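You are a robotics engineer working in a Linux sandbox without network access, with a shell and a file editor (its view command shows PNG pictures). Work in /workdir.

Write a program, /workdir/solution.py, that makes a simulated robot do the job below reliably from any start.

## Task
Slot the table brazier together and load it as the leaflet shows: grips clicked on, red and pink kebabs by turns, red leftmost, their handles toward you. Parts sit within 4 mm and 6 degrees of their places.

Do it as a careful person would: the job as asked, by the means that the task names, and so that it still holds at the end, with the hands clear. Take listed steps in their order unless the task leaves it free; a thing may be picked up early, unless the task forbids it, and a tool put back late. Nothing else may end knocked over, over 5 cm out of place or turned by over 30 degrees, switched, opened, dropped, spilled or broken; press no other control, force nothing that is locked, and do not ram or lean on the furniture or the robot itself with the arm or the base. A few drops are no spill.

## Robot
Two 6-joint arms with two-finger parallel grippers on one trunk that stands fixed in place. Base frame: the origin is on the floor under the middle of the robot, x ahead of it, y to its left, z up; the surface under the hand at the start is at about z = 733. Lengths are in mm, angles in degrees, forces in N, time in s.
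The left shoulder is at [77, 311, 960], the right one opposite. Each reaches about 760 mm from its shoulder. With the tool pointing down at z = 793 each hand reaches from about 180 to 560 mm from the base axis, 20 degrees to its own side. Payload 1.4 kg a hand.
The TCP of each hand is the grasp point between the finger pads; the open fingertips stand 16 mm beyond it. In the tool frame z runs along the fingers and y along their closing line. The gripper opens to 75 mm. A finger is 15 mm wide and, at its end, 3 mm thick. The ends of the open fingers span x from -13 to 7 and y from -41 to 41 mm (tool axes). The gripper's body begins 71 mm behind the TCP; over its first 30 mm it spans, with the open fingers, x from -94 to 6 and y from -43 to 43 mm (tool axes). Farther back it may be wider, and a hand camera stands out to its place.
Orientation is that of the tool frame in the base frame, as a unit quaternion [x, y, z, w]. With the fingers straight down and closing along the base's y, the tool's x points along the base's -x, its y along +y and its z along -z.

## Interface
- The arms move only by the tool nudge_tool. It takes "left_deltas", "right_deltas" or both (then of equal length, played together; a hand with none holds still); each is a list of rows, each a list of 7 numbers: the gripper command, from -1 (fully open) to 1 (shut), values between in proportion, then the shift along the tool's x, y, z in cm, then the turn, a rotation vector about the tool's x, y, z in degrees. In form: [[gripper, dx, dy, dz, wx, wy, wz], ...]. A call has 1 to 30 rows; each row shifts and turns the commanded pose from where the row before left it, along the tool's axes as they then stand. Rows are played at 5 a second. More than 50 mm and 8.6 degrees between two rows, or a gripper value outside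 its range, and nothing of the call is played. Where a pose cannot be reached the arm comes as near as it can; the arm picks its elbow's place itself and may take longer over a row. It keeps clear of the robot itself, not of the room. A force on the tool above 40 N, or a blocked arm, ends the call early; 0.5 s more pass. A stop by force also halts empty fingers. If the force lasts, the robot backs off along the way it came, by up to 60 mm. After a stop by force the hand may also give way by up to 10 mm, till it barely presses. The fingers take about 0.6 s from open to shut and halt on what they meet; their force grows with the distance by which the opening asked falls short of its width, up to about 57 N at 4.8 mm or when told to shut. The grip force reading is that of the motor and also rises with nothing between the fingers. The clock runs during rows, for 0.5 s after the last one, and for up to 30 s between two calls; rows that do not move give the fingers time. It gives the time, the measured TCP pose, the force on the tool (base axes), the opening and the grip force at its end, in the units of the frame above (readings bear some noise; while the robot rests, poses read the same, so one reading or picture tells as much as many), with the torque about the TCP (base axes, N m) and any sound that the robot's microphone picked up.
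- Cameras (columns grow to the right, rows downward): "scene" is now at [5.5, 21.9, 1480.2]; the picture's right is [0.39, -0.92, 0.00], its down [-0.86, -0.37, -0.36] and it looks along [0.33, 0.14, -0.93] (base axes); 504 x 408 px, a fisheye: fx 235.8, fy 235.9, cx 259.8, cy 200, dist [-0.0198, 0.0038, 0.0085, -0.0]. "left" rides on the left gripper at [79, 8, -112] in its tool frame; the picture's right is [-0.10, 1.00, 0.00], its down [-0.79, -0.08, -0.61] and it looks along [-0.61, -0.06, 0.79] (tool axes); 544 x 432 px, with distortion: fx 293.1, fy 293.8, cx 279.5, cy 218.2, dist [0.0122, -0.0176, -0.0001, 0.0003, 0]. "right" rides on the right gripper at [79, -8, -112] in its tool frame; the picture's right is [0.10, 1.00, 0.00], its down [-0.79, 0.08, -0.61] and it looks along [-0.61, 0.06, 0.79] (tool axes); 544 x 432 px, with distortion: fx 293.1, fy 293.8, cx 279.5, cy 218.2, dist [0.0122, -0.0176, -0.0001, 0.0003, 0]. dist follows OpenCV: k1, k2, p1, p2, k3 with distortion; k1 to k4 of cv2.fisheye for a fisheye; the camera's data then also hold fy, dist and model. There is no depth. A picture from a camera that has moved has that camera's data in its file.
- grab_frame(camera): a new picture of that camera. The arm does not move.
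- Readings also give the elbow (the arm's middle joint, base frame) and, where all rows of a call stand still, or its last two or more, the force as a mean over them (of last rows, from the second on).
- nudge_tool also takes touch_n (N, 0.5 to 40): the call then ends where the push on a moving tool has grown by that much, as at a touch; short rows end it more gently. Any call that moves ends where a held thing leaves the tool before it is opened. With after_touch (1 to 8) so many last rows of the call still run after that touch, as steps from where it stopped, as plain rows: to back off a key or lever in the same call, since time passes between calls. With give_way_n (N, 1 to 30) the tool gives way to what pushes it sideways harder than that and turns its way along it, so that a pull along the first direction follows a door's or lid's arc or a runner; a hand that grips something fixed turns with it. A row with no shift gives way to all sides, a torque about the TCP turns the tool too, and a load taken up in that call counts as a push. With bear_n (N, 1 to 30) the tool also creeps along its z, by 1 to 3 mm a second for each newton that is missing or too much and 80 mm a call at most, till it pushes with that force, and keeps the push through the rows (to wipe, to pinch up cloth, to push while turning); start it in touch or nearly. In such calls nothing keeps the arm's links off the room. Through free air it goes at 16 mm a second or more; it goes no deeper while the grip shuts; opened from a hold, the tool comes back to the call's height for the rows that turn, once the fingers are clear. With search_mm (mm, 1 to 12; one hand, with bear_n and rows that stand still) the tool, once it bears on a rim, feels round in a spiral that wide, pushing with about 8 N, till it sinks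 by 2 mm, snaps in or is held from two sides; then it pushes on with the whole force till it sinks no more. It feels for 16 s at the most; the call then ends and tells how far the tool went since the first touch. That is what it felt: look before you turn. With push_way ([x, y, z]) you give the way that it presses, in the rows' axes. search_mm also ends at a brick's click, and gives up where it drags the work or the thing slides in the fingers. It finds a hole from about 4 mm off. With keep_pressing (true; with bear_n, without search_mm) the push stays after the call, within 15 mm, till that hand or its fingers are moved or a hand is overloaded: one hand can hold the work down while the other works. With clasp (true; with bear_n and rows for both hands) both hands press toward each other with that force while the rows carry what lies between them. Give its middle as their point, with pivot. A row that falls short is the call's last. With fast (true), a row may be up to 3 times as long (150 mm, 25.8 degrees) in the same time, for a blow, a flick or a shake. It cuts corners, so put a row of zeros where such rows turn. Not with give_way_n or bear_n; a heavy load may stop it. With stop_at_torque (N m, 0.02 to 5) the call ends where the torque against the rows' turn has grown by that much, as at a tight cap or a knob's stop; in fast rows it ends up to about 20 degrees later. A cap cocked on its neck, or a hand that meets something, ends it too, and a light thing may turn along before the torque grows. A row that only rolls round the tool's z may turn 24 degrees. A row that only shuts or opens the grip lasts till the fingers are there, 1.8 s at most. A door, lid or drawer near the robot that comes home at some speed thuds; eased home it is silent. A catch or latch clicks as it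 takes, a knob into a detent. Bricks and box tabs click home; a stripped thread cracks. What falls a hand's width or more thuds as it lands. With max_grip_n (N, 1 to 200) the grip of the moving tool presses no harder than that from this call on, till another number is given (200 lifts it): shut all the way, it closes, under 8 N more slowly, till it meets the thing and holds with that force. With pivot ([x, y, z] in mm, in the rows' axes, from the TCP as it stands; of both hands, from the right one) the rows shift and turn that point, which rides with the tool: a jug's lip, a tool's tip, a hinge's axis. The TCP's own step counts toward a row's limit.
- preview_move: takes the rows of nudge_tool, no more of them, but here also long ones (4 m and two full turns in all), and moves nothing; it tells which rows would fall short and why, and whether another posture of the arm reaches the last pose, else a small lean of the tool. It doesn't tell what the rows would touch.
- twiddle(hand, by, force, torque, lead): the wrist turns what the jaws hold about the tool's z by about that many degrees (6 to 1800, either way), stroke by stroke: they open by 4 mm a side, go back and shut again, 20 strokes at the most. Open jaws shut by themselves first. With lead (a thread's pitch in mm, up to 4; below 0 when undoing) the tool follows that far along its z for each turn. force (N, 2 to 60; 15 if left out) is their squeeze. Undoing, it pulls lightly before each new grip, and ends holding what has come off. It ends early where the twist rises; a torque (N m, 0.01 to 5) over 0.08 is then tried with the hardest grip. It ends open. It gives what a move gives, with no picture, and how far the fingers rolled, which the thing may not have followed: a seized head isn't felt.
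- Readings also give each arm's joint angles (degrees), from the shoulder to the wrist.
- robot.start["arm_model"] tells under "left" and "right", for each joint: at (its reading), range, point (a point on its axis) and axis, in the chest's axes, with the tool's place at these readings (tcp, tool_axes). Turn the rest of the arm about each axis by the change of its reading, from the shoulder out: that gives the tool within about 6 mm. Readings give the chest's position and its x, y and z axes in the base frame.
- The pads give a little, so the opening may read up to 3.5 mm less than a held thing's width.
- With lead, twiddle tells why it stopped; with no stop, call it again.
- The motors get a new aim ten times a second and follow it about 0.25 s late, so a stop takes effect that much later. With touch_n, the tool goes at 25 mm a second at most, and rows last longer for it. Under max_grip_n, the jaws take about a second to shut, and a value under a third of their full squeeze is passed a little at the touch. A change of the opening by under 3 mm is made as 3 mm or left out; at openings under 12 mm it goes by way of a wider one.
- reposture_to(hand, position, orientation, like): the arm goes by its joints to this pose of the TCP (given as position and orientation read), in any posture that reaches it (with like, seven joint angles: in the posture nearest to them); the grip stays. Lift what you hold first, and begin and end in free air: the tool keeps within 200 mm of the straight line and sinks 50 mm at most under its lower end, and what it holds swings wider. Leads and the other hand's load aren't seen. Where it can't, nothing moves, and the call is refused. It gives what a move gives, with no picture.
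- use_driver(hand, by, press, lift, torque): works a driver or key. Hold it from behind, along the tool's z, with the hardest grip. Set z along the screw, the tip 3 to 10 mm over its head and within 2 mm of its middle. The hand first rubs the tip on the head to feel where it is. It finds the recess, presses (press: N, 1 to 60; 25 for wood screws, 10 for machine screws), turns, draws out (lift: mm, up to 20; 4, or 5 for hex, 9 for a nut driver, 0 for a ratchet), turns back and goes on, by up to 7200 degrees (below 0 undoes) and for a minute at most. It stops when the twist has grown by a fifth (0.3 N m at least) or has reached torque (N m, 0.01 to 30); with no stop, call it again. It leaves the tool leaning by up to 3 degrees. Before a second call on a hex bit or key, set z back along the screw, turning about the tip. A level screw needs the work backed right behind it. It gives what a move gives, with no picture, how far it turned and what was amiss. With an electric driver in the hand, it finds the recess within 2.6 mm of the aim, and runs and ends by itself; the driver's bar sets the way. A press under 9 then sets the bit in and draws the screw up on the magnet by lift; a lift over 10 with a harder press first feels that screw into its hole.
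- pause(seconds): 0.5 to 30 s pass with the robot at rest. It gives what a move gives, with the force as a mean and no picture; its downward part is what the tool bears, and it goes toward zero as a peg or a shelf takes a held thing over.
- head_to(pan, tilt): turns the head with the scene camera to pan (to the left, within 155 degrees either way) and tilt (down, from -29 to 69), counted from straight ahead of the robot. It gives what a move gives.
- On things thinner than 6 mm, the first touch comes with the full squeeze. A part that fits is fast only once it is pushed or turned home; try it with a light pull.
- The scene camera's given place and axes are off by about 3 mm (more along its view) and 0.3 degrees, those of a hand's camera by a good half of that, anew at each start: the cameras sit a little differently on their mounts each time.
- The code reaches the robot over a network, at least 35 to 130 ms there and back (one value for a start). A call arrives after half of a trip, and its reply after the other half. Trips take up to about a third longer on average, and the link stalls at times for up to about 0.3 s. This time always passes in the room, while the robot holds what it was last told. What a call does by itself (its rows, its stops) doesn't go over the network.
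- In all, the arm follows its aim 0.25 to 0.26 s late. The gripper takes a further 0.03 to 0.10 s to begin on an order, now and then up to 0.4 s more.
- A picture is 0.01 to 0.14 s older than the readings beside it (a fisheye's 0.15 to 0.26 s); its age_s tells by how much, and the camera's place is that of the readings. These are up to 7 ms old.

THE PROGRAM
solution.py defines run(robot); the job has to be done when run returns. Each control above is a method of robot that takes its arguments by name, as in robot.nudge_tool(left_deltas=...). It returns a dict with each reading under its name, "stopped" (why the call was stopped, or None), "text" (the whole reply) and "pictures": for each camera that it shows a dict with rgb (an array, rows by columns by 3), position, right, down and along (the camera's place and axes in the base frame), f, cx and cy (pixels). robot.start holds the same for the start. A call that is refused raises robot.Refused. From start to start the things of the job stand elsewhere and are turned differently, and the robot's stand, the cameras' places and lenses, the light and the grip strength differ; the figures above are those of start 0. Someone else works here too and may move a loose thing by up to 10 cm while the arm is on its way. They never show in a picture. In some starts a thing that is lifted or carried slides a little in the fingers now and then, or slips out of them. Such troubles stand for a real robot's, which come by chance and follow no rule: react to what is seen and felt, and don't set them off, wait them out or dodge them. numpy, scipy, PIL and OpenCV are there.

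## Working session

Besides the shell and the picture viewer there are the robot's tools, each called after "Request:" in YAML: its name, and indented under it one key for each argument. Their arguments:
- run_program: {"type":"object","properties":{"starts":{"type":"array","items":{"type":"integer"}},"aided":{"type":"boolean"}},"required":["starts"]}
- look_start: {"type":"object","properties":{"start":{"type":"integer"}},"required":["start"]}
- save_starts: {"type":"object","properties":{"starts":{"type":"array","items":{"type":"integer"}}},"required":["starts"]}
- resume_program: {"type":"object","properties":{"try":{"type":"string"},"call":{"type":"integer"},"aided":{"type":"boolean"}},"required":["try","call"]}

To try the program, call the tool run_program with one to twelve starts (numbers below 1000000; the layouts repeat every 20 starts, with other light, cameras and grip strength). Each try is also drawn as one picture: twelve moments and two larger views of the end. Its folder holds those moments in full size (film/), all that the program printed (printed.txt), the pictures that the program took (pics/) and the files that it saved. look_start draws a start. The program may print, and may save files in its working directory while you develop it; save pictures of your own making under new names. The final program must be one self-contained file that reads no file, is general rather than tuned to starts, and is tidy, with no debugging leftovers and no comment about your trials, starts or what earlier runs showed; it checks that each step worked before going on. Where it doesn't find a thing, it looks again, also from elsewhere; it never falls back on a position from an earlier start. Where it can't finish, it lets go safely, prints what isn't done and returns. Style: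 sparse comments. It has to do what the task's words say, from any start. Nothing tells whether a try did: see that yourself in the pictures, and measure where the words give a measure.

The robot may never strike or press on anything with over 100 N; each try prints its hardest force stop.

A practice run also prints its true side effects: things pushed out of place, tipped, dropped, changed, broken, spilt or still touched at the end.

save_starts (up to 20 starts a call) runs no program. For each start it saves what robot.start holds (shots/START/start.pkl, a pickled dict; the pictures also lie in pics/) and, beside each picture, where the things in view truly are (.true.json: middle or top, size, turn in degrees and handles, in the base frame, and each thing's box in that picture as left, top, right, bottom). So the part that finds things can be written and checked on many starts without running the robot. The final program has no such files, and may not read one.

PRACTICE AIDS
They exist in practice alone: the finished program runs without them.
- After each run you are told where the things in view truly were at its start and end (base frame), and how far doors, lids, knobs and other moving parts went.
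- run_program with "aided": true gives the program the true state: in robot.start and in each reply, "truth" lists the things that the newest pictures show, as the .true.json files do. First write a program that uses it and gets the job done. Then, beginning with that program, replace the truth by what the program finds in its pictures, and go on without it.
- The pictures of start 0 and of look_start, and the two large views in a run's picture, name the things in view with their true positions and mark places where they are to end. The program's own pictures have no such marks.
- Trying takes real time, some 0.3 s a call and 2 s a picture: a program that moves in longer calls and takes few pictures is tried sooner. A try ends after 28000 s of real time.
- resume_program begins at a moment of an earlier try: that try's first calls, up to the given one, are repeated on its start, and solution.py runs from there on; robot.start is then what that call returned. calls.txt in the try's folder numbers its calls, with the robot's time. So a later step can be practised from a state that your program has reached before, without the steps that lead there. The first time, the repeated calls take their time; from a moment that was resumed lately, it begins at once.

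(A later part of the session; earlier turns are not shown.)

Request:
run_program:
  starts: [516,517,518,519,520,521,522,523,524,525,526,527]

```text
start 516: the program ran to its end; ended at 1004 s after 591 calls; force stops 0; side effects: none; picture: runs/135_start516/film.png
truly, at the start (base frame, mm): brazier base middle [531.0, 50.0, 747.0], turned -94.0 degrees; brazier end plate middle [663.0, 389.0, 749.0], turned 91.0 degrees; notched side plate middle [440.0, 380.0, 776.0], turned -90.0 degrees; brazier end plate middle [620.0, 495.0, 759.0], turned -89.0 degrees; notched side plate middle [495.0, 380.0, 776.0], turned -90.0 degrees; coal grate middle [322.0, 345.0, 749.0], turned -86.0 degrees; charcoal briquette middle [305.0, 74.0, 749.0], turned 28.0 degrees; charcoal briquette middle [359.0, -66.0, 749.0], turned -111.0 degrees; lamb cube kebab middle [493.0, -205.0, 751.0], turned -78.0 degrees; minced kebab middle [512.0, -297.0, 751.0], turned -78.0 degrees; lamb cube kebab middle [503.0, -251.0, 751.0], turned -78.0 degrees; minced kebab middle [540.0, -435.0, 751.0], turned -78.0 degrees; lamb cube kebab middle [531.0, -389.0, 751.0], turned -78.0 degrees; minced kebab middle [521.0, -343.0, 751.0], turned -78.0 degrees; wooden carrying grip middle [280.0, -121.0, 746.0], turned -99.0 degrees; wooden carrying grip middle [291.0, -287.0, 746.0], turned -64.0 degrees
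truly, at the end (base frame, mm): brazier base middle [499.0, 60.0, 747.0], turned -80.0 degrees; brazier end plate middle [520.0, -59.0, 803.0], turned 10.0 degrees; notched side plate middle [435.0, 50.0, 808.0], turned 100.0 degrees; brazier end plate middle [477.0, 180.0, 803.0], turned 10.0 degrees; notched side plate middle [563.0, 72.0, 808.0], turned 100.0 degrees; coal grate middle [502.0, 61.0, 791.0], turned -80.0 degrees; charcoal briquette middle [512.0, -4.0, 795.0], turned -80.0 degrees; charcoal briquette middle [488.0, 127.0, 795.0], turned -80.0 degrees; lamb cube kebab middle [463.0, 73.0, 839.0], turned -80.0 degrees; minced kebab middle [469.0, 36.0, 839.0], turned -80.0 degrees; lamb cube kebab middle [476.0, 0.0, 839.0], turned -80.0 degrees; minced kebab middle [457.0, 111.0, 839.0], turned -80.0 degrees; lamb cube kebab middle [448.0, 148.0, 839.0], turned -80.0 degrees; minced kebab middle [481.0, -39.0, 839.0], turned -80.0 degrees; wooden carrying grip middle [477.0, 180.0, 863.0], turned 10.0 degrees; wooden carrying grip middle [520.0, -59.0, 863.0], turned 9.0 degrees
setback: briquette1 has slipped out of the fingers
the brazier is assembled and loaded

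start 517: the program ran to its end; ended at 1065 s after 601 calls; force stops 0; side effects: none; picture: runs/135_start517/film.png
truly, at the start (base frame, mm): brazier base middle [491.0, 90.0, 747.0], turned -86.0 degrees; brazier end plate middle [586.0, 415.0, 768.0], turned 89.0 degrees; notched side plate middle [390.0, 430.0, 776.0], turned -90.0 degrees; brazier end plate middle [666.0, 442.0, 744.0], turned -91.0 degrees; notched side plate middle [445.0, 430.0, 776.0], turned -90.0 degrees; coal grate middle [283.0, 458.0, 749.0], turned 71.0 degrees; charcoal briquette middle [303.0, 169.0, 749.0], turned 125.0 degrees; charcoal briquette middle [253.0, 55.0, 749.0], turned 5.0 degrees; lamb cube kebab middle [447.0, -130.0, 751.0], turned -90.0 degrees; minced kebab middle [447.0, -224.0, 751.0], turned -90.0 degrees; lamb cube kebab middle [447.0, -177.0, 751.0], turned -90.0 degrees; minced kebab middle [448.0, -365.0, 751.0], turned -90.0 degrees; lamb cube kebab middle [448.0, -318.0, 751.0], turned -90.0 degrees; minced kebab middle [448.0, -271.0, 751.0], turned -90.0 degrees; wooden carrying grip middle [240.0, -21.0, 739.0], turned 140.0 degrees; wooden carrying grip middle [241.0, -164.0, 739.0], turned 149.0 degrees
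truly, at the end (base frame, mm): brazier base middle [482.0, 103.0, 747.0], turned -81.0 degrees; brazier end plate middle [465.0, 224.0, 803.0], turned 9.0 degrees; notched side plate middle [418.0, 93.0, 808.0], turned 98.0 degrees; brazier end plate middle [500.0, -17.0, 804.0], turned -171.0 degrees; notched side plate middle [547.0, 113.0, 808.0], turned 98.0 degrees; coal grate middle [483.0, 104.0, 791.0], turned 98.0 degrees; charcoal briquette middle [473.0, 171.0, 795.0], turned 99.0 degrees; charcoal briquette middle [493.0, 37.0, 795.0], turned -82.0 degrees; lamb cube kebab middle [435.0, 192.0, 839.0], turned -81.0 degrees; minced kebab middle [442.0, 154.0, 839.0], turned -81.0 degrees; lamb cube kebab middle [446.0, 117.0, 839.0], turned -82.0 degrees; minced kebab middle [449.0, 78.0, 839.0], turned -81.0 degrees; lamb cube kebab middle [457.0, 42.0, 839.0], turned -82.0 degrees; minced kebab middle [462.0, 5.0, 839.0], turned -81.0 degrees; wooden carrying grip middle [465.0, 224.0, 863.0], turned -172.0 degrees; wooden carrying grip middle [500.0, -17.0, 863.0], turned -171.0 degrees
setback: briquette2 has slipped out of the fingers
setback: no way there
the brazier is assembled and loaded

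start 518: the program ran to its end; ended at 1009 s after 582 calls; force stops 0; side effects: none; picture: runs/135_start518/film.png
truly, at the start (base frame, mm): brazier base middle [562.0, 18.0, 747.0], turned -91.0 degrees; brazier end plate middle [600.0, 330.0, 801.0], turned -90.0 degrees; notched side plate middle [490.0, 330.0, 776.0], turned -90.0 degrees; brazier end plate middle [717.0, 358.0, 753.0], turned -88.0 degrees; notched side plate middle [545.0, 330.0, 776.0], turned -90.0 degrees; coal grate middle [369.0, 251.0, 749.0], turned -95.0 degrees; charcoal briquette middle [370.0, 94.0, 749.0], turned 175.0 degrees; charcoal briquette middle [379.0, -13.0, 749.0], turned -48.0 degrees; lamb cube kebab middle [528.0, -222.0, 751.0], turned -95.0 degrees; minced kebab middle [520.0, -316.0, 751.0], turned -95.0 degrees; lamb cube kebab middle [524.0, -269.0, 751.0], turned -95.0 degrees; minced kebab middle [508.0, -457.0, 751.0], turned -95.0 degrees; lamb cube kebab middle [512.0, -410.0, 751.0], turned -95.0 degrees; minced kebab middle [516.0, -363.0, 751.0], turned -95.0 degrees; wooden carrying grip middle [319.0, -190.0, 739.0], turned 95.0 degrees; wooden carrying grip middle [328.0, -313.0, 746.0], turned -76.0 degrees
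truly, at the end (base frame, mm): brazier base middle [461.0, -3.0, 747.0], turned -83.0 degrees; brazier end plate middle [445.0, 118.0, 803.0], turned -173.0 degrees; notched side plate middle [397.0, -12.0, 808.0], turned 98.0 degrees; brazier end plate middle [478.0, -124.0, 803.0], turned 7.0 degrees; notched side plate middle [526.0, 5.0, 808.0], turned 97.0 degrees; coal grate middle [461.0, -3.0, 791.0], turned -82.0 degrees; charcoal briquette middle [453.0, 64.0, 795.0], turned 98.0 degrees; charcoal briquette middle [470.0, -70.0, 795.0], turned 97.0 degrees; lamb cube kebab middle [433.0, -64.0, 839.0], turned -83.0 degrees; minced kebab middle [429.0, -26.0, 839.0], turned -83.0 degrees; lamb cube kebab middle [424.0, 11.0, 839.0], turned -82.0 degrees; minced kebab middle [439.0, -101.0, 839.0], turned -83.0 degrees; lamb cube kebab middle [414.0, 87.0, 839.0], turned -83.0 degrees; minced kebab middle [419.0, 49.0, 839.0], turned -83.0 degrees; wooden carrying grip middle [478.0, -124.0, 863.0], turned 7.0 degrees; wooden carrying grip middle [445.0, 118.0, 863.0], turned 7.0 degrees
the brazier is assembled and loaded

start 519: the program ran to its end; ended at 1174 s after 669 calls; force stops 0; side effects: none; picture: runs/135_start519/film.png
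truly, at the start (base frame, mm): brazier base middle [527.0, 58.0, 747.0], turned -93.0 degrees; brazier end plate middle [550.0, 380.0, 801.0], turned -90.0 degrees; notched side plate middle [440.0, 380.0, 776.0], turned -90.0 degrees; brazier end plate middle [688.0, 409.0, 744.0], turned -76.0 degrees; notched side plate middle [495.0, 380.0, 776.0], turned -90.0 degrees; coal grate middle [319.0, 430.0, 749.0], turned -88.0 degrees; charcoal briquette middle [360.0, -56.0, 749.0], turned 69.0 degrees; charcoal briquette middle [299.0, 97.0, 749.0], turned 174.0 degrees; lamb cube kebab middle [504.0, -218.0, 751.0], turned -84.0 degrees; minced kebab middle [514.0, -312.0, 751.0], turned -84.0 degrees; lamb cube kebab middle [509.0, -265.0, 751.0], turned -84.0 degrees; minced kebab middle [528.0, -452.0, 751.0], turned -84.0 degrees; lamb cube kebab middle [523.0, -405.0, 751.0], turned -84.0 degrees; minced kebab middle [519.0, -358.0, 751.0], turned -84.0 degrees; wooden carrying grip middle [308.0, -206.0, 739.0], turned 64.0 degrees; wooden carrying grip middle [273.0, -313.0, 746.0], turned -94.0 degrees
truly, at the end (base frame, mm): brazier base middle [482.0, 48.0, 747.0], turned -88.0 degrees; brazier end plate middle [479.0, 170.0, 803.0], turned -178.0 degrees; notched side plate middle [417.0, 47.0, 808.0], turned 92.0 degrees; brazier end plate middle [485.0, -73.0, 804.0], turned 2.0 degrees; notched side plate middle [547.0, 51.0, 808.0], turned 92.0 degrees; coal grate middle [482.0, 51.0, 791.0], turned -88.0 degrees; charcoal briquette middle [480.0, 116.0, 795.0], turned 91.0 degrees; charcoal briquette middle [484.0, -21.0, 795.0], turned -88.0 degrees; lamb cube kebab middle [447.0, -10.0, 839.0], turned -88.0 degrees; minced kebab middle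 [449.0, 29.0, 839.0], turned -88.0 degrees; lamb cube kebab middle [446.0, 66.0, 839.0], turned -88.0 degrees; minced kebab middle [447.0, 104.0, 839.0], turned -88.0 degrees; lamb cube kebab middle [446.0, 142.0, 839.0], turned -88.0 degrees; minced kebab middle [448.0, -47.0, 839.0], turned -88.0 degrees; wooden carrying grip middle [485.0, -73.0, 863.0], turned 2.0 degrees; wooden carrying grip middle [479.0, 170.0, 863.0], turned -178.0 degrees
setback: lost sight of end_plate2
setback: lost sight of side_plate2
setback: lost sight of grip2
setback: red_kebab3 has slipped out of the fingers
setback: lost sight of pink_kebab1
setback: lost sight of pink_kebab1
the brazier is assembled and loaded

start 520: the program ran to its end; ended at 874 s after 518 calls; force stops 0; side effects: none; picture: runs/135_start520/film.png
truly, at the start (base frame, mm): brazier base middle [517.0, 102.0, 747.0], turned -98.0 degrees; brazier end plate middle [729.0, 313.0, 762.0], turned 85.0 degrees; notched side plate middle [440.0, 430.0, 776.0], turned -90.0 degrees; brazier end plate middle [605.0, 430.0, 801.0], turned -90.0 degrees; notched side plate middle [495.0, 430.0, 776.0], turned -90.0 degrees; coal grate middle [313.0, 433.0, 749.0], turned 81.0 degrees; charcoal briquette middle [309.0, 244.0, 749.0], turned 134.0 degrees; charcoal briquette middle [319.0, -65.0, 749.0], turned 107.0 degrees; lamb cube kebab middle [556.0, -162.0, 751.0], turned -100.0 degrees; minced kebab middle [539.0, -255.0, 751.0], turned -100.0 degrees; lamb cube kebab middle [547.0, -208.0, 751.0], turned -100.0 degrees; minced kebab middle [513.0, -393.0, 751.0], turned -100.0 degrees; lamb cube kebab middle [522.0, -347.0, 751.0], turned -100.0 degrees; minced kebab middle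 [530.0, -301.0, 751.0], turned -100.0 degrees; wooden carrying grip middle [314.0, -158.0, 739.0], turned 44.0 degrees; wooden carrying grip middle [310.0, -246.0, 739.0], turned 115.0 degrees
truly, at the end (base frame, mm): brazier base middle [489.0, 75.0, 747.0], turned -87.0 degrees; brazier end plate middle [496.0, -47.0, 803.0], turned 3.0 degrees; notched side plate middle [424.0, 71.0, 808.0], turned 93.0 degrees; brazier end plate middle [483.0, 196.0, 803.0], turned -177.0 degrees; notched side plate middle [554.0, 78.0, 808.0], turned 93.0 degrees; coal grate middle [488.0, 76.0, 791.0], turned 93.0 degrees; charcoal briquette middle [492.0, 7.0, 795.0], turned 93.0 degrees; charcoal briquette middle [485.0, 144.0, 795.0], turned 93.0 degrees; lamb cube kebab middle [449.0, 167.0, 839.0], turned -87.0 degrees; minced kebab middle [451.0, 129.0, 839.0], turned -87.0 degrees; lamb cube kebab middle [458.0, 15.0, 839.0], turned -87.0 degrees; minced kebab middle [454.0, 54.0, 839.0], turned -87.0 degrees; lamb cube kebab middle [454.0, 92.0, 839.0], turned -87.0 degrees; minced kebab middle [459.0, -22.0, 839.0], turned -87.0 degrees; wooden carrying grip middle [483.0, 196.0, 863.0], turned -177.0 degrees; wooden carrying grip middle [496.0, -47.0, 863.0], turned 3.0 degrees
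the brazier is assembled and loaded

start 521: the program ran to its end; ended at 1177 s after 667 calls; force stops 0; side effects: none; picture: runs/135_start521/film.png
truly, at the start (base frame, mm): brazier base middle [561.0, -34.0, 747.0], turned 95.0 degrees; brazier end plate middle [550.0, 280.0, 801.0], turned -90.0 degrees; notched side plate middle [440.0, 280.0, 776.0], turned -90.0 degrees; brazier end plate middle [642.0, 371.0, 745.0], turned -62.0 degrees; notched side plate middle [495.0, 280.0, 776.0], turned -90.0 degrees; coal grate middle [350.0, 221.0, 749.0], turned -89.0 degrees; charcoal briquette middle [336.0, -72.0, 749.0], turned 138.0 degrees; charcoal briquette middle [283.0, -157.0, 749.0], turned -166.0 degrees; lamb cube kebab middle [503.0, -303.0, 751.0], turned -83.0 degrees; minced kebab middle [515.0, -397.0, 751.0], turned -83.0 degrees; lamb cube kebab middle [509.0, -350.0, 751.0], turned -83.0 degrees; minced kebab middle [532.0, -537.0, 751.0], turned -83.0 degrees; lamb cube kebab middle [526.0, -490.0, 751.0], turned -83.0 degrees; minced kebab middle [520.0, -443.0, 751.0], turned -83.0 degrees; wooden carrying grip middle [376.0, -173.0, 739.0], turned -2.0 degrees; wooden carrying grip middle [323.0, -462.0, 746.0], turned -102.0 degrees
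truly, at the end (base frame, mm): brazier base middle [467.0, -64.0, 747.0], turned 90.0 degrees; brazier end plate middle [467.0, 58.0, 803.0], turned 180.0 degrees; notched side plate middle [401.0, -64.0, 808.0], turned -90.0 degrees; brazier end plate middle [466.0, -186.0, 803.0], turned 0.0 degrees; notched side plate middle [531.0, -65.0, 808.0], turned -90.0 degrees; coal grate middle [466.0, -65.0, 791.0], turned -90.0 degrees; charcoal briquette middle [467.0, 2.0, 795.0], turned -91.0 degrees; charcoal briquette middle [467.0, -133.0, 795.0], turned -90.0 degrees; lamb cube kebab middle [432.0, 31.0, 839.0], turned -90.0 degrees; minced kebab middle [434.0, -7.0, 839.0], turned -90.0 degrees; lamb cube kebab middle [431.0, -45.0, 839.0], turned -90.0 degrees; minced kebab middle [433.0, -159.0, 839.0], turned -90.0 degrees; lamb cube kebab middle [432.0, -121.0, 839.0], turned -91.0 degrees; minced kebab middle [432.0, -83.0, 839.0], turned -90.0 degrees; wooden carrying grip middle [466.0, -186.0, 863.0], turned 0.0 degrees; wooden carrying grip middle [467.0, 58.0, 863.0], turned -1.0 degrees
setback: lost sight of end_plate2
setback: lost sight of grip2
setback: lost sight of grip2
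the brazier is assembled and loaded

start 522: the program ran to its end; ended at 872 s after 502 calls; force stops 0; side effects: none; picture: runs/135_start522/film.png
truly, at the start (base frame, mm): brazier base middle [454.0, 22.0, 747.0], turned -91.0 degrees; brazier end plate middle [500.0, 330.0, 801.0], turned -90.0 degrees; notched side plate middle [390.0, 330.0, 776.0], turned -90.0 degrees; brazier end plate middle [630.0, 291.0, 750.0], turned 16.0 degrees; notched side plate middle [445.0, 330.0, 776.0], turned -90.0 degrees; coal grate middle [290.0, 341.0, 749.0], turned 95.0 degrees; charcoal briquette middle [255.0, -1.0, 749.0], turned -130.0 degrees; charcoal briquette middle [251.0, -118.0, 749.0], turned 87.0 degrees; lamb cube kebab middle [434.0, -199.0, 751.0], turned -84.0 degrees; minced kebab middle [444.0, -293.0, 751.0], turned -84.0 degrees; lamb cube kebab middle [439.0, -246.0, 751.0], turned -84.0 degrees; minced kebab middle [458.0, -433.0, 751.0], turned -84.0 degrees; lamb cube kebab middle [453.0, -386.0, 751.0], turned -84.0 degrees; minced kebab middle [449.0, -340.0, 751.0], turned -84.0 degrees; wooden carrying grip middle [236.0, -213.0, 739.0], turned -39.0 degrees; wooden carrying grip middle [243.0, -406.0, 746.0], turned -109.0 degrees
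truly, at the end (base frame, mm): brazier base middle [454.0, 22.0, 747.0], turned -91.0 degrees; brazier end plate middle [454.0, 144.0, 803.0], turned 179.0 degrees; notched side plate middle [389.0, 23.0, 808.0], turned 90.0 degrees; brazier end plate middle [453.0, -100.0, 803.0], turned -1.0 degrees; notched side plate middle [518.0, 21.0, 808.0], turned 90.0 degrees; coal grate middle [455.0, 21.0, 791.0], turned 89.0 degrees; charcoal briquette middle [455.0, -45.0, 795.0], turned -90.0 degrees; charcoal briquette middle [454.0, 89.0, 795.0], turned 90.0 degrees; lamb cube kebab middle [419.0, 41.0, 839.0], turned -91.0 degrees; minced kebab middle [418.0, 4.0, 839.0], turned -91.0 degrees; lamb cube kebab middle [416.0, -34.0, 839.0], turned -90.0 degrees; minced kebab middle [420.0, 80.0, 839.0], turned -91.0 degrees; lamb cube kebab middle [420.0, 117.0, 839.0], turned -91.0 degrees; minced kebab middle [419.0, -73.0, 839.0], turned -90.0 degrees; wooden carrying grip middle [454.0, 144.0, 863.0], turned 179.0 degrees; wooden carrying grip middle [453.0, -100.0, 863.0], turned -1.0 degrees
the brazier is assembled and loaded

start 523: the program ran to its end; ended at 1002 s after 588 calls; force stops 0; side effects: none; picture: runs/135_start523/film.png
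truly, at the start (base frame, mm): brazier base middle [513.0, 92.0, 747.0], turned -85.0 degrees; brazier end plate middle [550.0, 430.0, 801.0], turned -90.0 degrees; notched side plate middle [440.0, 430.0, 776.0], turned -90.0 degrees; brazier end plate middle [753.0, 437.0, 744.0], turned 102.0 degrees; notched side plate middle [495.0, 430.0, 776.0], turned -90.0 degrees; coal grate middle [335.0, 511.0, 749.0], turned -81.0 degrees; charcoal briquette middle [292.0, 153.0, 749.0], turned -103.0 degrees; charcoal briquette middle [337.0, -21.0, 749.0], turned 74.0 degrees; lamb cube kebab middle [525.0, -166.0, 751.0], turned -92.0 degrees; minced kebab middle [522.0, -260.0, 751.0], turned -92.0 degrees; lamb cube kebab middle [524.0, -213.0, 751.0], turned -92.0 degrees; minced kebab middle [518.0, -401.0, 751.0], turned -92.0 degrees; lamb cube kebab middle [520.0, -354.0, 751.0], turned -92.0 degrees; minced kebab middle [521.0, -307.0, 751.0], turned -92.0 degrees; wooden carrying grip middle [293.0, -122.0, 739.0], turned -77.0 degrees; wooden carrying grip middle [299.0, -209.0, 739.0], turned 103.0 degrees
truly, at the end (base frame, mm): brazier base middle [491.0, 78.0, 747.0], turned -79.0 degrees; brazier end plate middle [466.0, 197.0, 803.0], turned -169.0 degrees; notched side plate middle [427.0, 65.0, 808.0], turned 101.0 degrees; brazier end plate middle [514.0, -42.0, 803.0], turned 11.0 degrees; notched side plate middle [554.0, 91.0, 808.0], turned 101.0 degrees; coal grate middle [491.0, 78.0, 791.0], turned -78.0 degrees; charcoal briquette middle [477.0, 145.0, 795.0], turned -79.0 degrees; charcoal briquette middle [504.0, 11.0, 795.0], turned 101.0 degrees; lamb cube kebab middle [467.0, 14.0, 839.0], turned -79.0 degrees; minced kebab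 middle [475.0, -22.0, 839.0], turned -78.0 degrees; lamb cube kebab middle [438.0, 164.0, 839.0], turned -79.0 degrees; minced kebab middle [446.0, 128.0, 839.0], turned -79.0 degrees; lamb cube kebab middle [452.0, 89.0, 839.0], turned -79.0 degrees; minced kebab middle [460.0, 53.0, 839.0], turned -79.0 degrees; wooden carrying grip middle [466.0, 197.0, 863.0], turned -168.0 degrees; wooden carrying grip middle [514.0, -42.0, 863.0], turned 11.0 degrees
setback: end_plate1 has slipped out of the fingers
setback: the move was stopped
the brazier is assembled and loaded

start 524: the program ran to its end; ended at 998 s after 599 calls; force stops 0; side effects: none; picture: runs/135_start524/film.png
truly, at the start (base frame, mm): brazier base middle [465.0, 124.0, 747.0], turned -91.0 degrees; brazier end plate middle [500.0, 430.0, 801.0], turned -90.0 degrees; notched side plate middle [390.0, 430.0, 776.0], turned -90.0 degrees; brazier end plate middle [630.0, 481.0, 746.0], turned -94.0 degrees; notched side plate middle [445.0, 430.0, 776.0], turned -90.0 degrees; coal grate middle [283.0, 442.0, 749.0], turned 91.0 degrees; charcoal briquette middle [315.0, 184.0, 749.0], turned 100.0 degrees; charcoal briquette middle [272.0, 39.0, 749.0], turned 71.0 degrees; lamb cube kebab middle [463.0, -146.0, 751.0], turned -103.0 degrees; minced kebab middle [441.0, -237.0, 751.0], turned -103.0 degrees; lamb cube kebab middle [452.0, -191.0, 751.0], turned -103.0 degrees; minced kebab middle [409.0, -374.0, 751.0], turned -103.0 degrees; lamb cube kebab middle [420.0, -329.0, 751.0], turned -103.0 degrees; minced kebab middle [431.0, -283.0, 751.0], turned -103.0 degrees; wooden carrying grip middle [223.0, -168.0, 739.0], turned 86.0 degrees; wooden carrying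 grip middle [216.0, -277.0, 739.0], turned 103.0 degrees
truly, at the end (base frame, mm): brazier base middle [481.0, 86.0, 747.0], turned -86.0 degrees; brazier end plate middle [472.0, 207.0, 804.0], turned -176.0 degrees; notched side plate middle [416.0, 81.0, 808.0], turned 94.0 degrees; brazier end plate middle [490.0, -36.0, 803.0], turned 4.0 degrees; notched side plate middle [546.0, 91.0, 808.0], turned -86.0 degrees; coal grate middle [480.0, 85.0, 791.0], turned 94.0 degrees; charcoal briquette middle [486.0, 18.0, 795.0], turned 94.0 degrees; charcoal briquette middle [475.0, 154.0, 795.0], turned 94.0 degrees; lamb cube kebab middle [440.0, 177.0, 839.0], turned -86.0 degrees; minced kebab middle [447.0, 64.0, 839.0], turned -86.0 degrees; lamb cube kebab middle [442.0, 101.0, 839.0], turned -86.0 degrees; minced kebab middle [442.0, 140.0, 839.0], turned -86.0 degrees; lamb cube kebab middle [452.0, 27.0, 839.0], turned -86.0 degrees; minced kebab middle [454.0, -11.0, 839.0], turned -86.0 degrees; wooden carrying grip middle [472.0, 207.0, 863.0], turned -176.0 degrees; wooden carrying grip middle [490.0, -36.0, 863.0], turned 4.0 degrees
setback: briquette2 has slipped out of the fingers
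the brazier is assembled and loaded

start 525: the program ran to its end; ended at 1074 s after 644 calls; force stops 0; side effects: none; picture: runs/135_start525/film.png
truly, at the start (base frame, mm): brazier base middle [483.0, -2.0, 747.0], turned -91.0 degrees; brazier end plate middle [550.0, 330.0, 801.0], turned -90.0 degrees; notched side plate middle [440.0, 330.0, 776.0], turned -90.0 degrees; brazier end plate middle [671.0, 305.0, 745.0], turned -112.0 degrees; notched side plate middle [495.0, 330.0, 776.0], turned -90.0 degrees; coal grate middle [337.0, 457.0, 749.0], turned 88.0 degrees; charcoal briquette middle [307.0, 209.0, 749.0], turned -43.0 degrees; charcoal briquette middle [294.0, -56.0, 749.0], turned -149.0 degrees; lamb cube kebab middle [477.0, -258.0, 751.0], turned -81.0 degrees; minced kebab middle [492.0, -351.0, 751.0], turned -81.0 degrees; lamb cube kebab middle [484.0, -305.0, 751.0], turned -81.0 degrees; minced kebab middle [514.0, -490.0, 751.0], turned -81.0 degrees; lamb cube kebab middle [507.0, -444.0, 751.0], turned -81.0 degrees; minced kebab middle [499.0, -398.0, 751.0], turned -81.0 degrees; wooden carrying grip middle [276.0, -195.0, 739.0], turned -100.0 degrees; wooden carrying grip middle [298.0, -383.0, 739.0], turned -98.0 degrees
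truly, at the end (base frame, mm): brazier base middle [475.0, -39.0, 747.0], turned -91.0 degrees; brazier end plate middle [477.0, 83.0, 803.0], turned 179.0 degrees; notched side plate middle [410.0, -37.0, 808.0], turned 89.0 degrees; brazier end plate middle [473.0, -160.0, 804.0], turned -1.0 degrees; notched side plate middle [541.0, -40.0, 808.0], turned 89.0 degrees; coal grate middle [474.0, -36.0, 791.0], turned -90.0 degrees; charcoal briquette middle [475.0, 28.0, 795.0], turned -91.0 degrees; charcoal briquette middle [474.0, -107.0, 795.0], turned -91.0 degrees; lamb cube kebab middle [442.0, -18.0, 839.0], turned -91.0 degrees; minced kebab middle [442.0, 19.0, 839.0], turned -91.0 degrees; lamb cube kebab middle [441.0, 57.0, 839.0], turned -91.0 degrees; minced kebab middle [441.0, -132.0, 839.0], turned -91.0 degrees; lamb cube kebab middle [438.0, -94.0, 839.0], turned -91.0 degrees; minced kebab middle [440.0, -56.0, 839.0], turned -91.0 degrees; wooden carrying grip middle [473.0, -160.0, 863.0], turned -1.0 degrees; wooden carrying grip middle [477.0, 83.0, 863.0], turned 179.0 degrees
setback: missed grate
setback: missed grate
setback: missed grate
setback: missed grate
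the brazier is assembled and loaded
squeezed too hard and likely spoilt: pink_kebab3

start 526: the program ran to its end; ended at 425 s after 224 calls; force stops 6, the hardest at 40 N; side effects: none; picture: runs/135_start526/film.png
truly, at the start (base frame, mm): brazier base middle [488.0, 82.0, 747.0], turned -91.0 degrees; brazier end plate middle [500.0, 430.0, 801.0], turned -90.0 degrees; notched side plate middle [390.0, 430.0, 776.0], turned -90.0 degrees; brazier end plate middle [601.0, 370.0, 750.0], turned 76.0 degrees; notched side plate middle [445.0, 430.0, 776.0], turned -90.0 degrees; coal grate middle [287.0, 454.0, 749.0], turned -91.0 degrees; charcoal briquette middle [279.0, 224.0, 749.0], turned -100.0 degrees; charcoal briquette middle [249.0, 109.0, 749.0], turned -126.0 degrees; lamb cube kebab middle [448.0, -150.0, 751.0], turned -91.0 degrees; minced kebab middle [447.0, -244.0, 751.0], turned -91.0 degrees; lamb cube kebab middle [448.0, -197.0, 751.0], turned -91.0 degrees; minced kebab middle [445.0, -385.0, 751.0], turned -91.0 degrees; lamb cube kebab middle [445.0, -338.0, 751.0], turned -91.0 degrees; minced kebab middle [446.0, -291.0, 751.0], turned -91.0 degrees; wooden carrying grip middle [291.0, -44.0, 739.0], turned -136.0 degrees; wooden carrying grip middle [217.0, -283.0, 739.0], turned -33.0 degrees
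truly, at the end (base frame, mm): brazier base middle [465.0, 230.0, 747.0], turned -90.0 degrees; brazier end plate middle [467.0, 352.0, 804.0], turned 180.0 degrees; notched side plate middle [415.0, 231.0, 809.0], turned 96.0 degrees; brazier end plate middle [492.0, 124.0, 809.0], turned 13.0 degrees; notched side plate middle [544.0, 262.0, 863.0], turned 94.0 degrees; coal grate middle [287.0, 454.0, 749.0], turned -91.0 degrees; charcoal briquette middle [279.0, 224.0, 749.0], turned -100.0 degrees; charcoal briquette middle [249.0, 109.0, 749.0], turned -126.0 degrees; lamb cube kebab middle [448.0, -150.0, 751.0], turned -91.0 degrees; minced kebab middle [447.0, -244.0, 751.0], turned -91.0 degrees; lamb cube kebab middle [448.0, -197.0, 751.0], turned -91.0 degrees; minced kebab middle [445.0, -385.0, 751.0], turned -91.0 degrees; lamb cube kebab middle [445.0, -338.0, 751.0], turned -91.0 degrees; minced kebab middle [446.0, -291.0, 751.0], turned -91.0 degrees; wooden carrying grip middle [291.0, -44.0, 739.0], turned -136.0 degrees; wooden carrying grip middle [217.0, -283.0, 739.0], turned -33.0 degrees
setback: the hand met something
setback: the move was stopped
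setback: the move was stopped
setback: the move was stopped
setback: the move was stopped
setback: the move was stopped
setback: side_plate2 has slipped out of the fingers
setback: lost sight of side_plate2
not done: grate, side_plate2, red_kebab1, red_kebab2, red_kebab3, pink_kebab1, pink_kebab2, pink_kebab3, briquette1, briquette2, grip1, grip2

start 527: the program ran to its end; ended at 1148 s after 646 calls; force stops 0; side effects: none; picture: runs/135_start527/film.png
truly, at the start (base frame, mm): brazier base middle [487.0, 194.0, 747.0], turned -178.0 degrees; brazier end plate middle [500.0, 480.0, 801.0], turned -90.0 degrees; notched side plate middle [390.0, 480.0, 776.0], turned -90.0 degrees; brazier end plate middle [555.0, 480.0, 801.0], turned -90.0 degrees; notched side plate middle [445.0, 480.0, 776.0], turned -90.0 degrees; coal grate middle [267.0, 498.0, 749.0], turned -84.0 degrees; charcoal briquette middle [242.0, 286.0, 749.0], turned 60.0 degrees; charcoal briquette middle [286.0, 174.0, 749.0], turned -96.0 degrees; lamb cube kebab middle [429.0, -104.0, 751.0], turned -73.0 degrees; minced kebab middle [456.0, -194.0, 751.0], turned -73.0 degrees; lamb cube kebab middle [443.0, -149.0, 751.0], turned -73.0 degrees; minced kebab middle [496.0, -329.0, 751.0], turned -73.0 degrees; lamb cube kebab middle [483.0, -284.0, 751.0], turned -73.0 degrees; minced kebab middle [469.0, -239.0, 751.0], turned -73.0 degrees; wooden carrying grip middle [275.0, 77.0, 739.0], turned 93.0 degrees; wooden carrying grip middle [235.0, -214.0, 739.0], turned 100.0 degrees
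truly, at the end (base frame, mm): brazier base middle [458.0, 129.0, 747.0], turned 101.0 degrees; brazier end plate middle [436.0, 249.0, 803.0], turned -169.0 degrees; notched side plate middle [395.0, 117.0, 808.0], turned 100.0 degrees; brazier end plate middle [480.0, 9.0, 803.0], turned -169.0 degrees; notched side plate middle [522.0, 141.0, 808.0], turned 101.0 degrees; coal grate middle [456.0, 129.0, 791.0], turned -80.0 degrees; charcoal briquette middle [469.0, 61.0, 795.0], turned -80.0 degrees; charcoal briquette middle [446.0, 195.0, 795.0], turned -80.0 degrees; lamb cube kebab middle [406.0, 215.0, 839.0], turned -79.0 degrees; minced kebab middle [428.0, 103.0, 839.0], turned -79.0 degrees; lamb cube kebab middle [433.0, 67.0, 839.0], turned -80.0 degrees; minced kebab middle [414.0, 178.0, 839.0], turned -79.0 degrees; lamb cube kebab middle [421.0, 140.0, 839.0], turned -79.0 degrees; minced kebab middle [442.0, 30.0, 839.0], turned -79.0 degrees; wooden carrying grip middle [436.0, 249.0, 863.0], turned -169.0 degrees; wooden carrying grip middle [480.0, 9.0, 863.0], turned 10.0 degrees
setback: briquette2 has slipped out of the fingers
the brazier is assembled and loaded
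```

View /workdir/runs/135_start526/film.png

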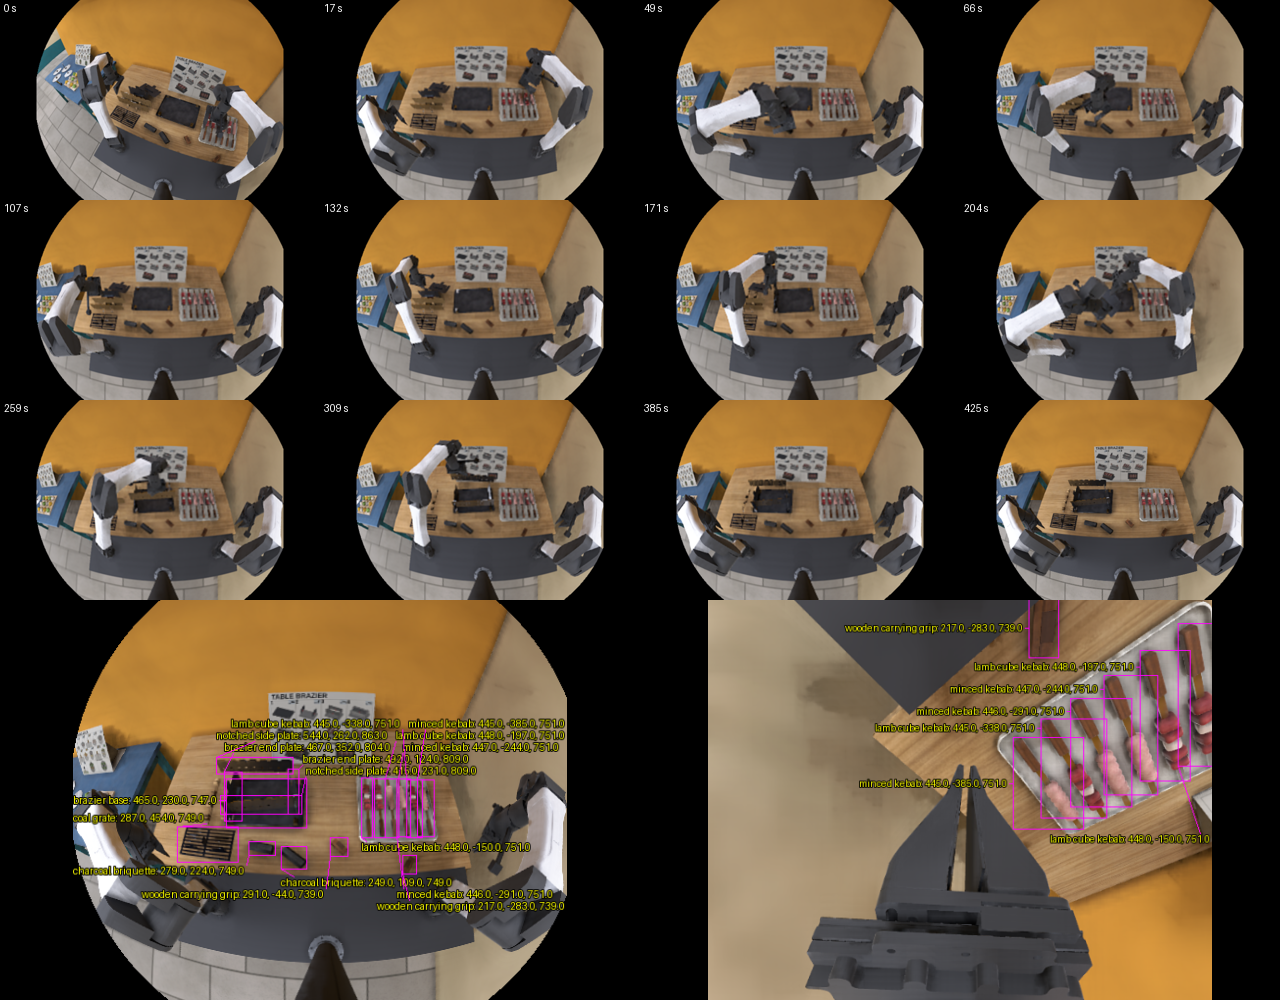

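```bash
cd /workdir && tail -90 runs/135_start526/calls.txt | awk '{printf "%s ", $0; if (NR%3==0) print ""}' | cut -c1-220; ls runs/135_start526/pics | grep png | tail -50 | tr '\n' ' '; ls runs/135_start526/film; cat dev/go.sh; cat dev/driver.py | head -80
```

```text
135 266.7 s grab_frame 136 268.1 s nudge_tool 137 268.2 s grab_frame 
138 268.4 s grab_frame 139 269.6 s nudge_tool 140 270.6 s nudge_tool 
141 271.5 s nudge_tool 142 273.3 s nudge_tool 143 274.4 s nudge_tool 
144 274.5 s grab_frame 145 275.6 s nudge_tool 146 277.4 s nudge_tool 
147 278.5 s nudge_tool 148 279.6 s nudge_tool 149 280.8 s nudge_tool 
150 282.6 s nudge_tool 151 284.8 s nudge_tool 152 284.8 s grab_frame 
153 290.6 s nudge_tool 154 291.3 s nudge_tool 155 294.4 s nudge_tool 
156 294.4 s grab_frame 157 296.6 s nudge_tool 158 297.7 s nudge_tool 
159 298.9 s nudge_tool 160 301.2 s nudge_tool 161 301.3 s grab_frame 
162 309.2 s nudge_tool 163 310.6 s nudge_tool 164 310.6 s grab_frame 
165 311.8 s nudge_tool 166 316.7 s nudge_tool 167 316.7 s grab_frame 
168 317.0 s grab_frame 169 321.9 s nudge_tool 170 323.2 s nudge_tool 
171 323.3 s grab_frame 172 323.5 s grab_frame 173 325.0 s nudge_tool 
174 325.9 s nudge_tool 175 326.9 s nudge_tool 176 327.8 s nudge_tool 
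177 329.6 s nudge_tool 178 330.7 s nudge_tool 179 330.8 s grab_frame 
180 331.9 s nudge_tool 181 332.8 s nudge_tool 182 334.6 s nudge_tool 
183 335.7 s nudge_tool 184 338.1 s nudge_tool 185 339.2 s nudge_tool 
186 340.2 s nudge_tool 187 342.2 s pause 188 343.2 s nudge_tool 
189 345.5 s nudge_tool 190 347.6 s pause 191 348.5 s nudge_tool 
192 351.8 s nudge_tool 193 353.8 s pause 194 354.9 s nudge_tool 
195 357.3 s nudge_tool 196 359.3 s pause 197 360.3 s nudge_tool 
198 362.6 s nudge_tool 199 364.7 s pause 200 365.8 s nudge_tool 
201 367.4 s nudge_tool 202 369.5 s pause 203 370.4 s nudge_tool 
204 373.4 s nudge_tool 205 375.4 s pause 206 376.6 s nudge_tool 
207 377.5 s nudge_tool 208 380.6 s nudge_tool 209 385.2 s nudge_tool 
210 386.2 s head_to 211 386.3 s grab_frame 212 388.4 s nudge_tool 
213 389.3 s nudge_tool 214 395.0 s nudge_tool 215 395.1 s grab_frame 
216 402.5 s nudge_tool 217 403.2 s nudge_tool 218 403.3 s grab_frame 
219 405.6 s nudge_tool 220 405.7 s grab_frame 221 417.0 s nudge_tool 
222 419.6 s nudge_tool 223 419.6 s grab_frame 224 425.1 s nudge_tool 
030_left.png 032_left.png 035_left.png 038_left.png 044_left.png 047_left.png 049_left.png 052_left.png 056_left.png 068_left.png 072_left.png 080_left.png 082_left.png 086_left.png 087_right.png 095_left.png 099_right.png 104_left.png 110_left.png 112_left.png 116_right.png 118_right.png 128_right.png 131_right.png 134_right.png 135_left.png 142_right.png 146_left.png 151_left.png 156_left.png 159_left.png 161_left.png 162_right.png 164_left.png 165_right.png 172_left.png 180_right.png 185_left.png 190_left.png 194_left.png 197_left.png 198_right.png 201_left.png 202_right.png 210_left.png 245_scene.png 249_left.png 252_left.png 254_left.png 258_left.png 00_0s.png
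01_17s.png
02_49s.png
03_66s.png
04_107s.png
05_132s.png
06_171s.png
07_204s.png
08_259s.png
09_309s.png
10_385s.png
11_425s.png
#!/bin/bash
# usage: go.sh [run ck [steps]]  -> writes the dev driver as solution.py
cd /workdir; cp dev/driver.py solution.py
if [ -n "$2" ]; then sed -i "s/^RESUME=None/RESUME=('$(basename runs/$1*)',$2)/" solution.py; fi
if [ -n "$3" ]; then sed -i "s/^STEPS=999/STEPS=$3/" solution.py; fi
grep -E "^(RESUME|STEPS)" solution.py
if [ -n "$DROPS" ]; then sed -i "s/^DROPS={}/DROPS=dict($DROPS)/" solution.py; grep ^DROPS solution.py; fi

if [ -n "$TOPPLE" ]; then sed -i "s/^TOPPLE={}/TOPPLE=dict($TOPPLE)/" solution.py; grep ^TOPPLE solution.py; fi
if [ -n "$OFFSET" ]; then sed -i "s/^OFFSET={}/OFFSET=dict($OFFSET)/" solution.py; grep ^OFFSET solution.py; fi
if [ -n "$UNTIL" ]; then sed -i "s/^UNTIL=99/UNTIL=$UNTIL/" solution.py; grep ^UNTIL solution.py; fi
import sys,os; sys.path[:0]=['/workdir/src','/workdir/dev']
import traceback
from j_job import *
from hook import *
notes(); watch(Watcher)
RESUME=None
STEPS=999
DROPS={}
TOPPLE={}
OFFSET={}
UNTIL=99
class Dev(Job):
    steps=0; doom=None; tested=set(); dice=np.random.default_rng(int(os.getcwd().split('start')[-1])+1000*int(os.getcwd().split('/')[-1][:3]))
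    def step(s):
        checkpoint(s,' '.join(map(short,list(s.placed)[-1:]))+f" clock {s.reply['clock']:.0f} "+(errs(s.belief,s.robot.truth) if s.robot.truth else ''))
        Dev.steps+=1
        if Dev.steps>STEPS or len(s.placed)>=UNTIL: raise KeyboardInterrupt
        return Job.step(s)
    def seize(s,hand,name,g):
        Dev.doom=None; Job.seize(s,hand,name,g)
        if name not in Dev.tested and Dev.dice.random()<DROPS.get(KINDS[name],0):
            Dev.doom=30. if Dev.dice.random()<0.3 else Dev.dice.uniform(80,380)
        Dev.tested.add(name)
    def carry_on(s,hand,name,due):
        if KINDS[name] in TOPPLE and s.belief.things[name].parent:
            ang=TOPPLE.pop(KINDS[name]); B=s.belief; sh=B.shape(name); local=inv(B.relative(name,hand)[0])
            x,y,a=Dev.dice.uniform((230,-150,0),(560,520,360),(8000,3)).T
            rest=shift(x,y)@turn('z',a); P=shift(z=45 if 'kebab' in name else 8)@grounded(sh,rest@turn('x',ang))
            room=floor_room(B,set(B.things)-{name},grounded(sh,rest@turn('x',90)),sh.skin)
            ok=np.argsort(-room*((B.solve(hand,P@local)[1]>5)&(B.solve(hand,shift(z=90)@P@local)[1]>5)))[:200]
            k=next(k for k in ok if clearance(B,hand,P[k]@local)>1)
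            s.go(hand,shift(z=60)@P[k]@local); s.glide(hand,P[k]@local); log('    TOPPLE',to_vector(P[k]))
            s.jaws(hand,70); s.glide(hand,shift(z=80)@B.pose(hand)); s.jaws(hand,0,6); raise Setback('toppled')
        return Job.carry_on(s,hand,name,due)
    def put(s,hand,name,place):
        if 'all' in OFFSET and 'kebab' in name and (name,) not in Dev.tested:
            Dev.tested.add((name,)); OFFSET[KINDS[name]]=(Dev.dice.uniform(3,OFFSET['all'])*Dev.dice.choice((-1,1)),0,0); log('    by',OFFSET[KINDS[name]])
        if KINDS[name] not in OFFSET: return Job.put(s,hand,name,place)
        p=copy.copy(place); p.pose=place.pose@shift(*OFFSET.pop(KINDS[name])); log('    OFFSET',name)
        Job.put(s,hand,name,p); s.placed[name]=place
    def play(s,hand,commands,**o):
        B=s.belief
        if Dev.doom is not None and B.held(hand) and commands.any():
            P=forward(hand,commands); way=np.r_[0,np.cumsum(gap(P[:-1],P[1:])[0])]
            if way[-1]>Dev.doom:
                k=int(np.searchsorted(way,Dev.doom)); Dev.doom=None
                Job.play(s,hand,commands[:k+1],**o); s.command[hand]=commands[k]; s.aim[hand]=B.joints[hand]
                log('    DROP',B.held(hand),centre(B,B.held(hand)[0]))
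                s.jaws(hand,min(75,B.opening[hand]+30)); s.jaws(hand,0,6)
                return 'the held thing left the tool'
            Dev.doom-=way[-1]
        return Job.play(s,hand,commands,**o)
def run(robot):
    R=Dev(Recorder(robot))
    if RESUME: restore(R,*RESUME)
    try: R.work()
    except KeyboardInterrupt: pass
    except Exception: log(traceback.format_exc())
    checkpoint(R,'end')
    if UNTIL>50:
        try:
            import measure
            tr=R.robot.grab_frame(camera='scene')['truth']
            measure.check('MEASURED',';'.join('%s %s %s %s'%(*t['centre'],t['yaw']) for t in tr)); print('tilt',max(min(t['tilt'],abs(180-t['tilt'])) for t in tr if 'briq' not in t['name']))
        except Exception as e: print('measure failed',repr(e))
```

```bash
cd /workdir && python3 -c "
from PIL import Image
import numpy as np
d='runs/135_start526/pics/'
n=['194_left','197_left','198_right','201_left','202_right','210_left']
a=[np.array(Image.open(d+x+'.png').convert('RGB')) for x in n]
Image.fromarray(np.vstack([np.hstack(a[:3]),np.hstack(a[3:])])).save('/tmp/m526.png')"; UNTIL=4 bash dev/go.sh; sed -i 's/^STEPS=999/STEPS=14/' solution.py; grep -n "def back_off" -A40 src/j_job.py; grep -n "side_plate" src/h_grasps.py src/j_job.py src/b_shapes.py
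```

```text
RESUME=None
STEPS=999
UNTIL=4
511:    def back_off(self):
512-        """Ends all pressing and lifts low hands clear."""
513-        B = self.belief
514-        for hand in HANDS:
515-            self.trim[hand] = np.zeros(6)
516-            if B.pressing[hand]:
517-                self.bear(hand, 0.0)
518-            if not B.held(hand) and not self.asked[hand]:
519-                self.jaws(hand, B.opening[hand] + 16)
520-            if B.pose(hand)[2, 3] < TALLEST or clearance(B, hand, B.pose(hand), ignore=[OTHER[hand]]) < 10:
521-                rising = shift(z=[50, 35, 20, 0]) @ B.pose(hand)
522-                self.glide(hand, rising[np.argmax(B.solve(hand, rising)[1] > 0)], 50)
523-
524-    def recover(self, setback):
525-        """Looks at everything anew, and more closely at a thing that fell or was lost from sight."""
526-        B, name, shots = self.belief, getattr(setback, "name", None), []
527-        self.back_off()
528-        dropped = sorted(set(self.fallen) - set(self.placed))
529-        self.search()
530-        for other in dropped:
531-            self.find_fallen(other)
532-        if name not in B.things:
533-            return
534-        if KINDS[name] == "grip":
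535-            self.inspected.discard(name)
536-        parent = B.things[name].parent
537-        if parent in HANDS:
538-            self.find_in_hand(name, self.picture(parent))
539-            return self.confirm(name, "scene", parent)
540-        for _ in range(2):
541-            if self.glance(carry(B.pose(name), B.shape(name).corners), shots, (250, 350)):
542-                found = track(B, self.view, name, ([10, 10, 6, 6, 6, 8], shift(*centre(B, name))))
543-                if shows(found) and found.quality > 0.65:
544-                    return
545-        if name != "base":
546-            self.give_up_on(name)
547-            self.find_fallen(name)
548-        elif not self.placed:
549-            self.forget(name)
550-
551-    def set_down(self, hand, name):
src/h_grasps.py:77:    side_plate=[row for z, cost in ((42, 0), (55, 0.8)) for row in pinches(
src/j_job.py:25:    stage("side_plate", [shift(0, y, FLOOR + SIDE_RISE) for y in (SIDE_Y, -SIDE_Y)], 96, 65,
src/j_job.py:55:            usable = np.full(plain.sum(), stage.kind == "side_plate" or not names)
src/b_shapes.py:143:def side_plate_shape():
src/b_shapes.py:232:SHAPES = dict(base=base_shape(), end_plate=end_plate_shape(), side_plate=side_plate_shape(), grate=grate_shape(),
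```

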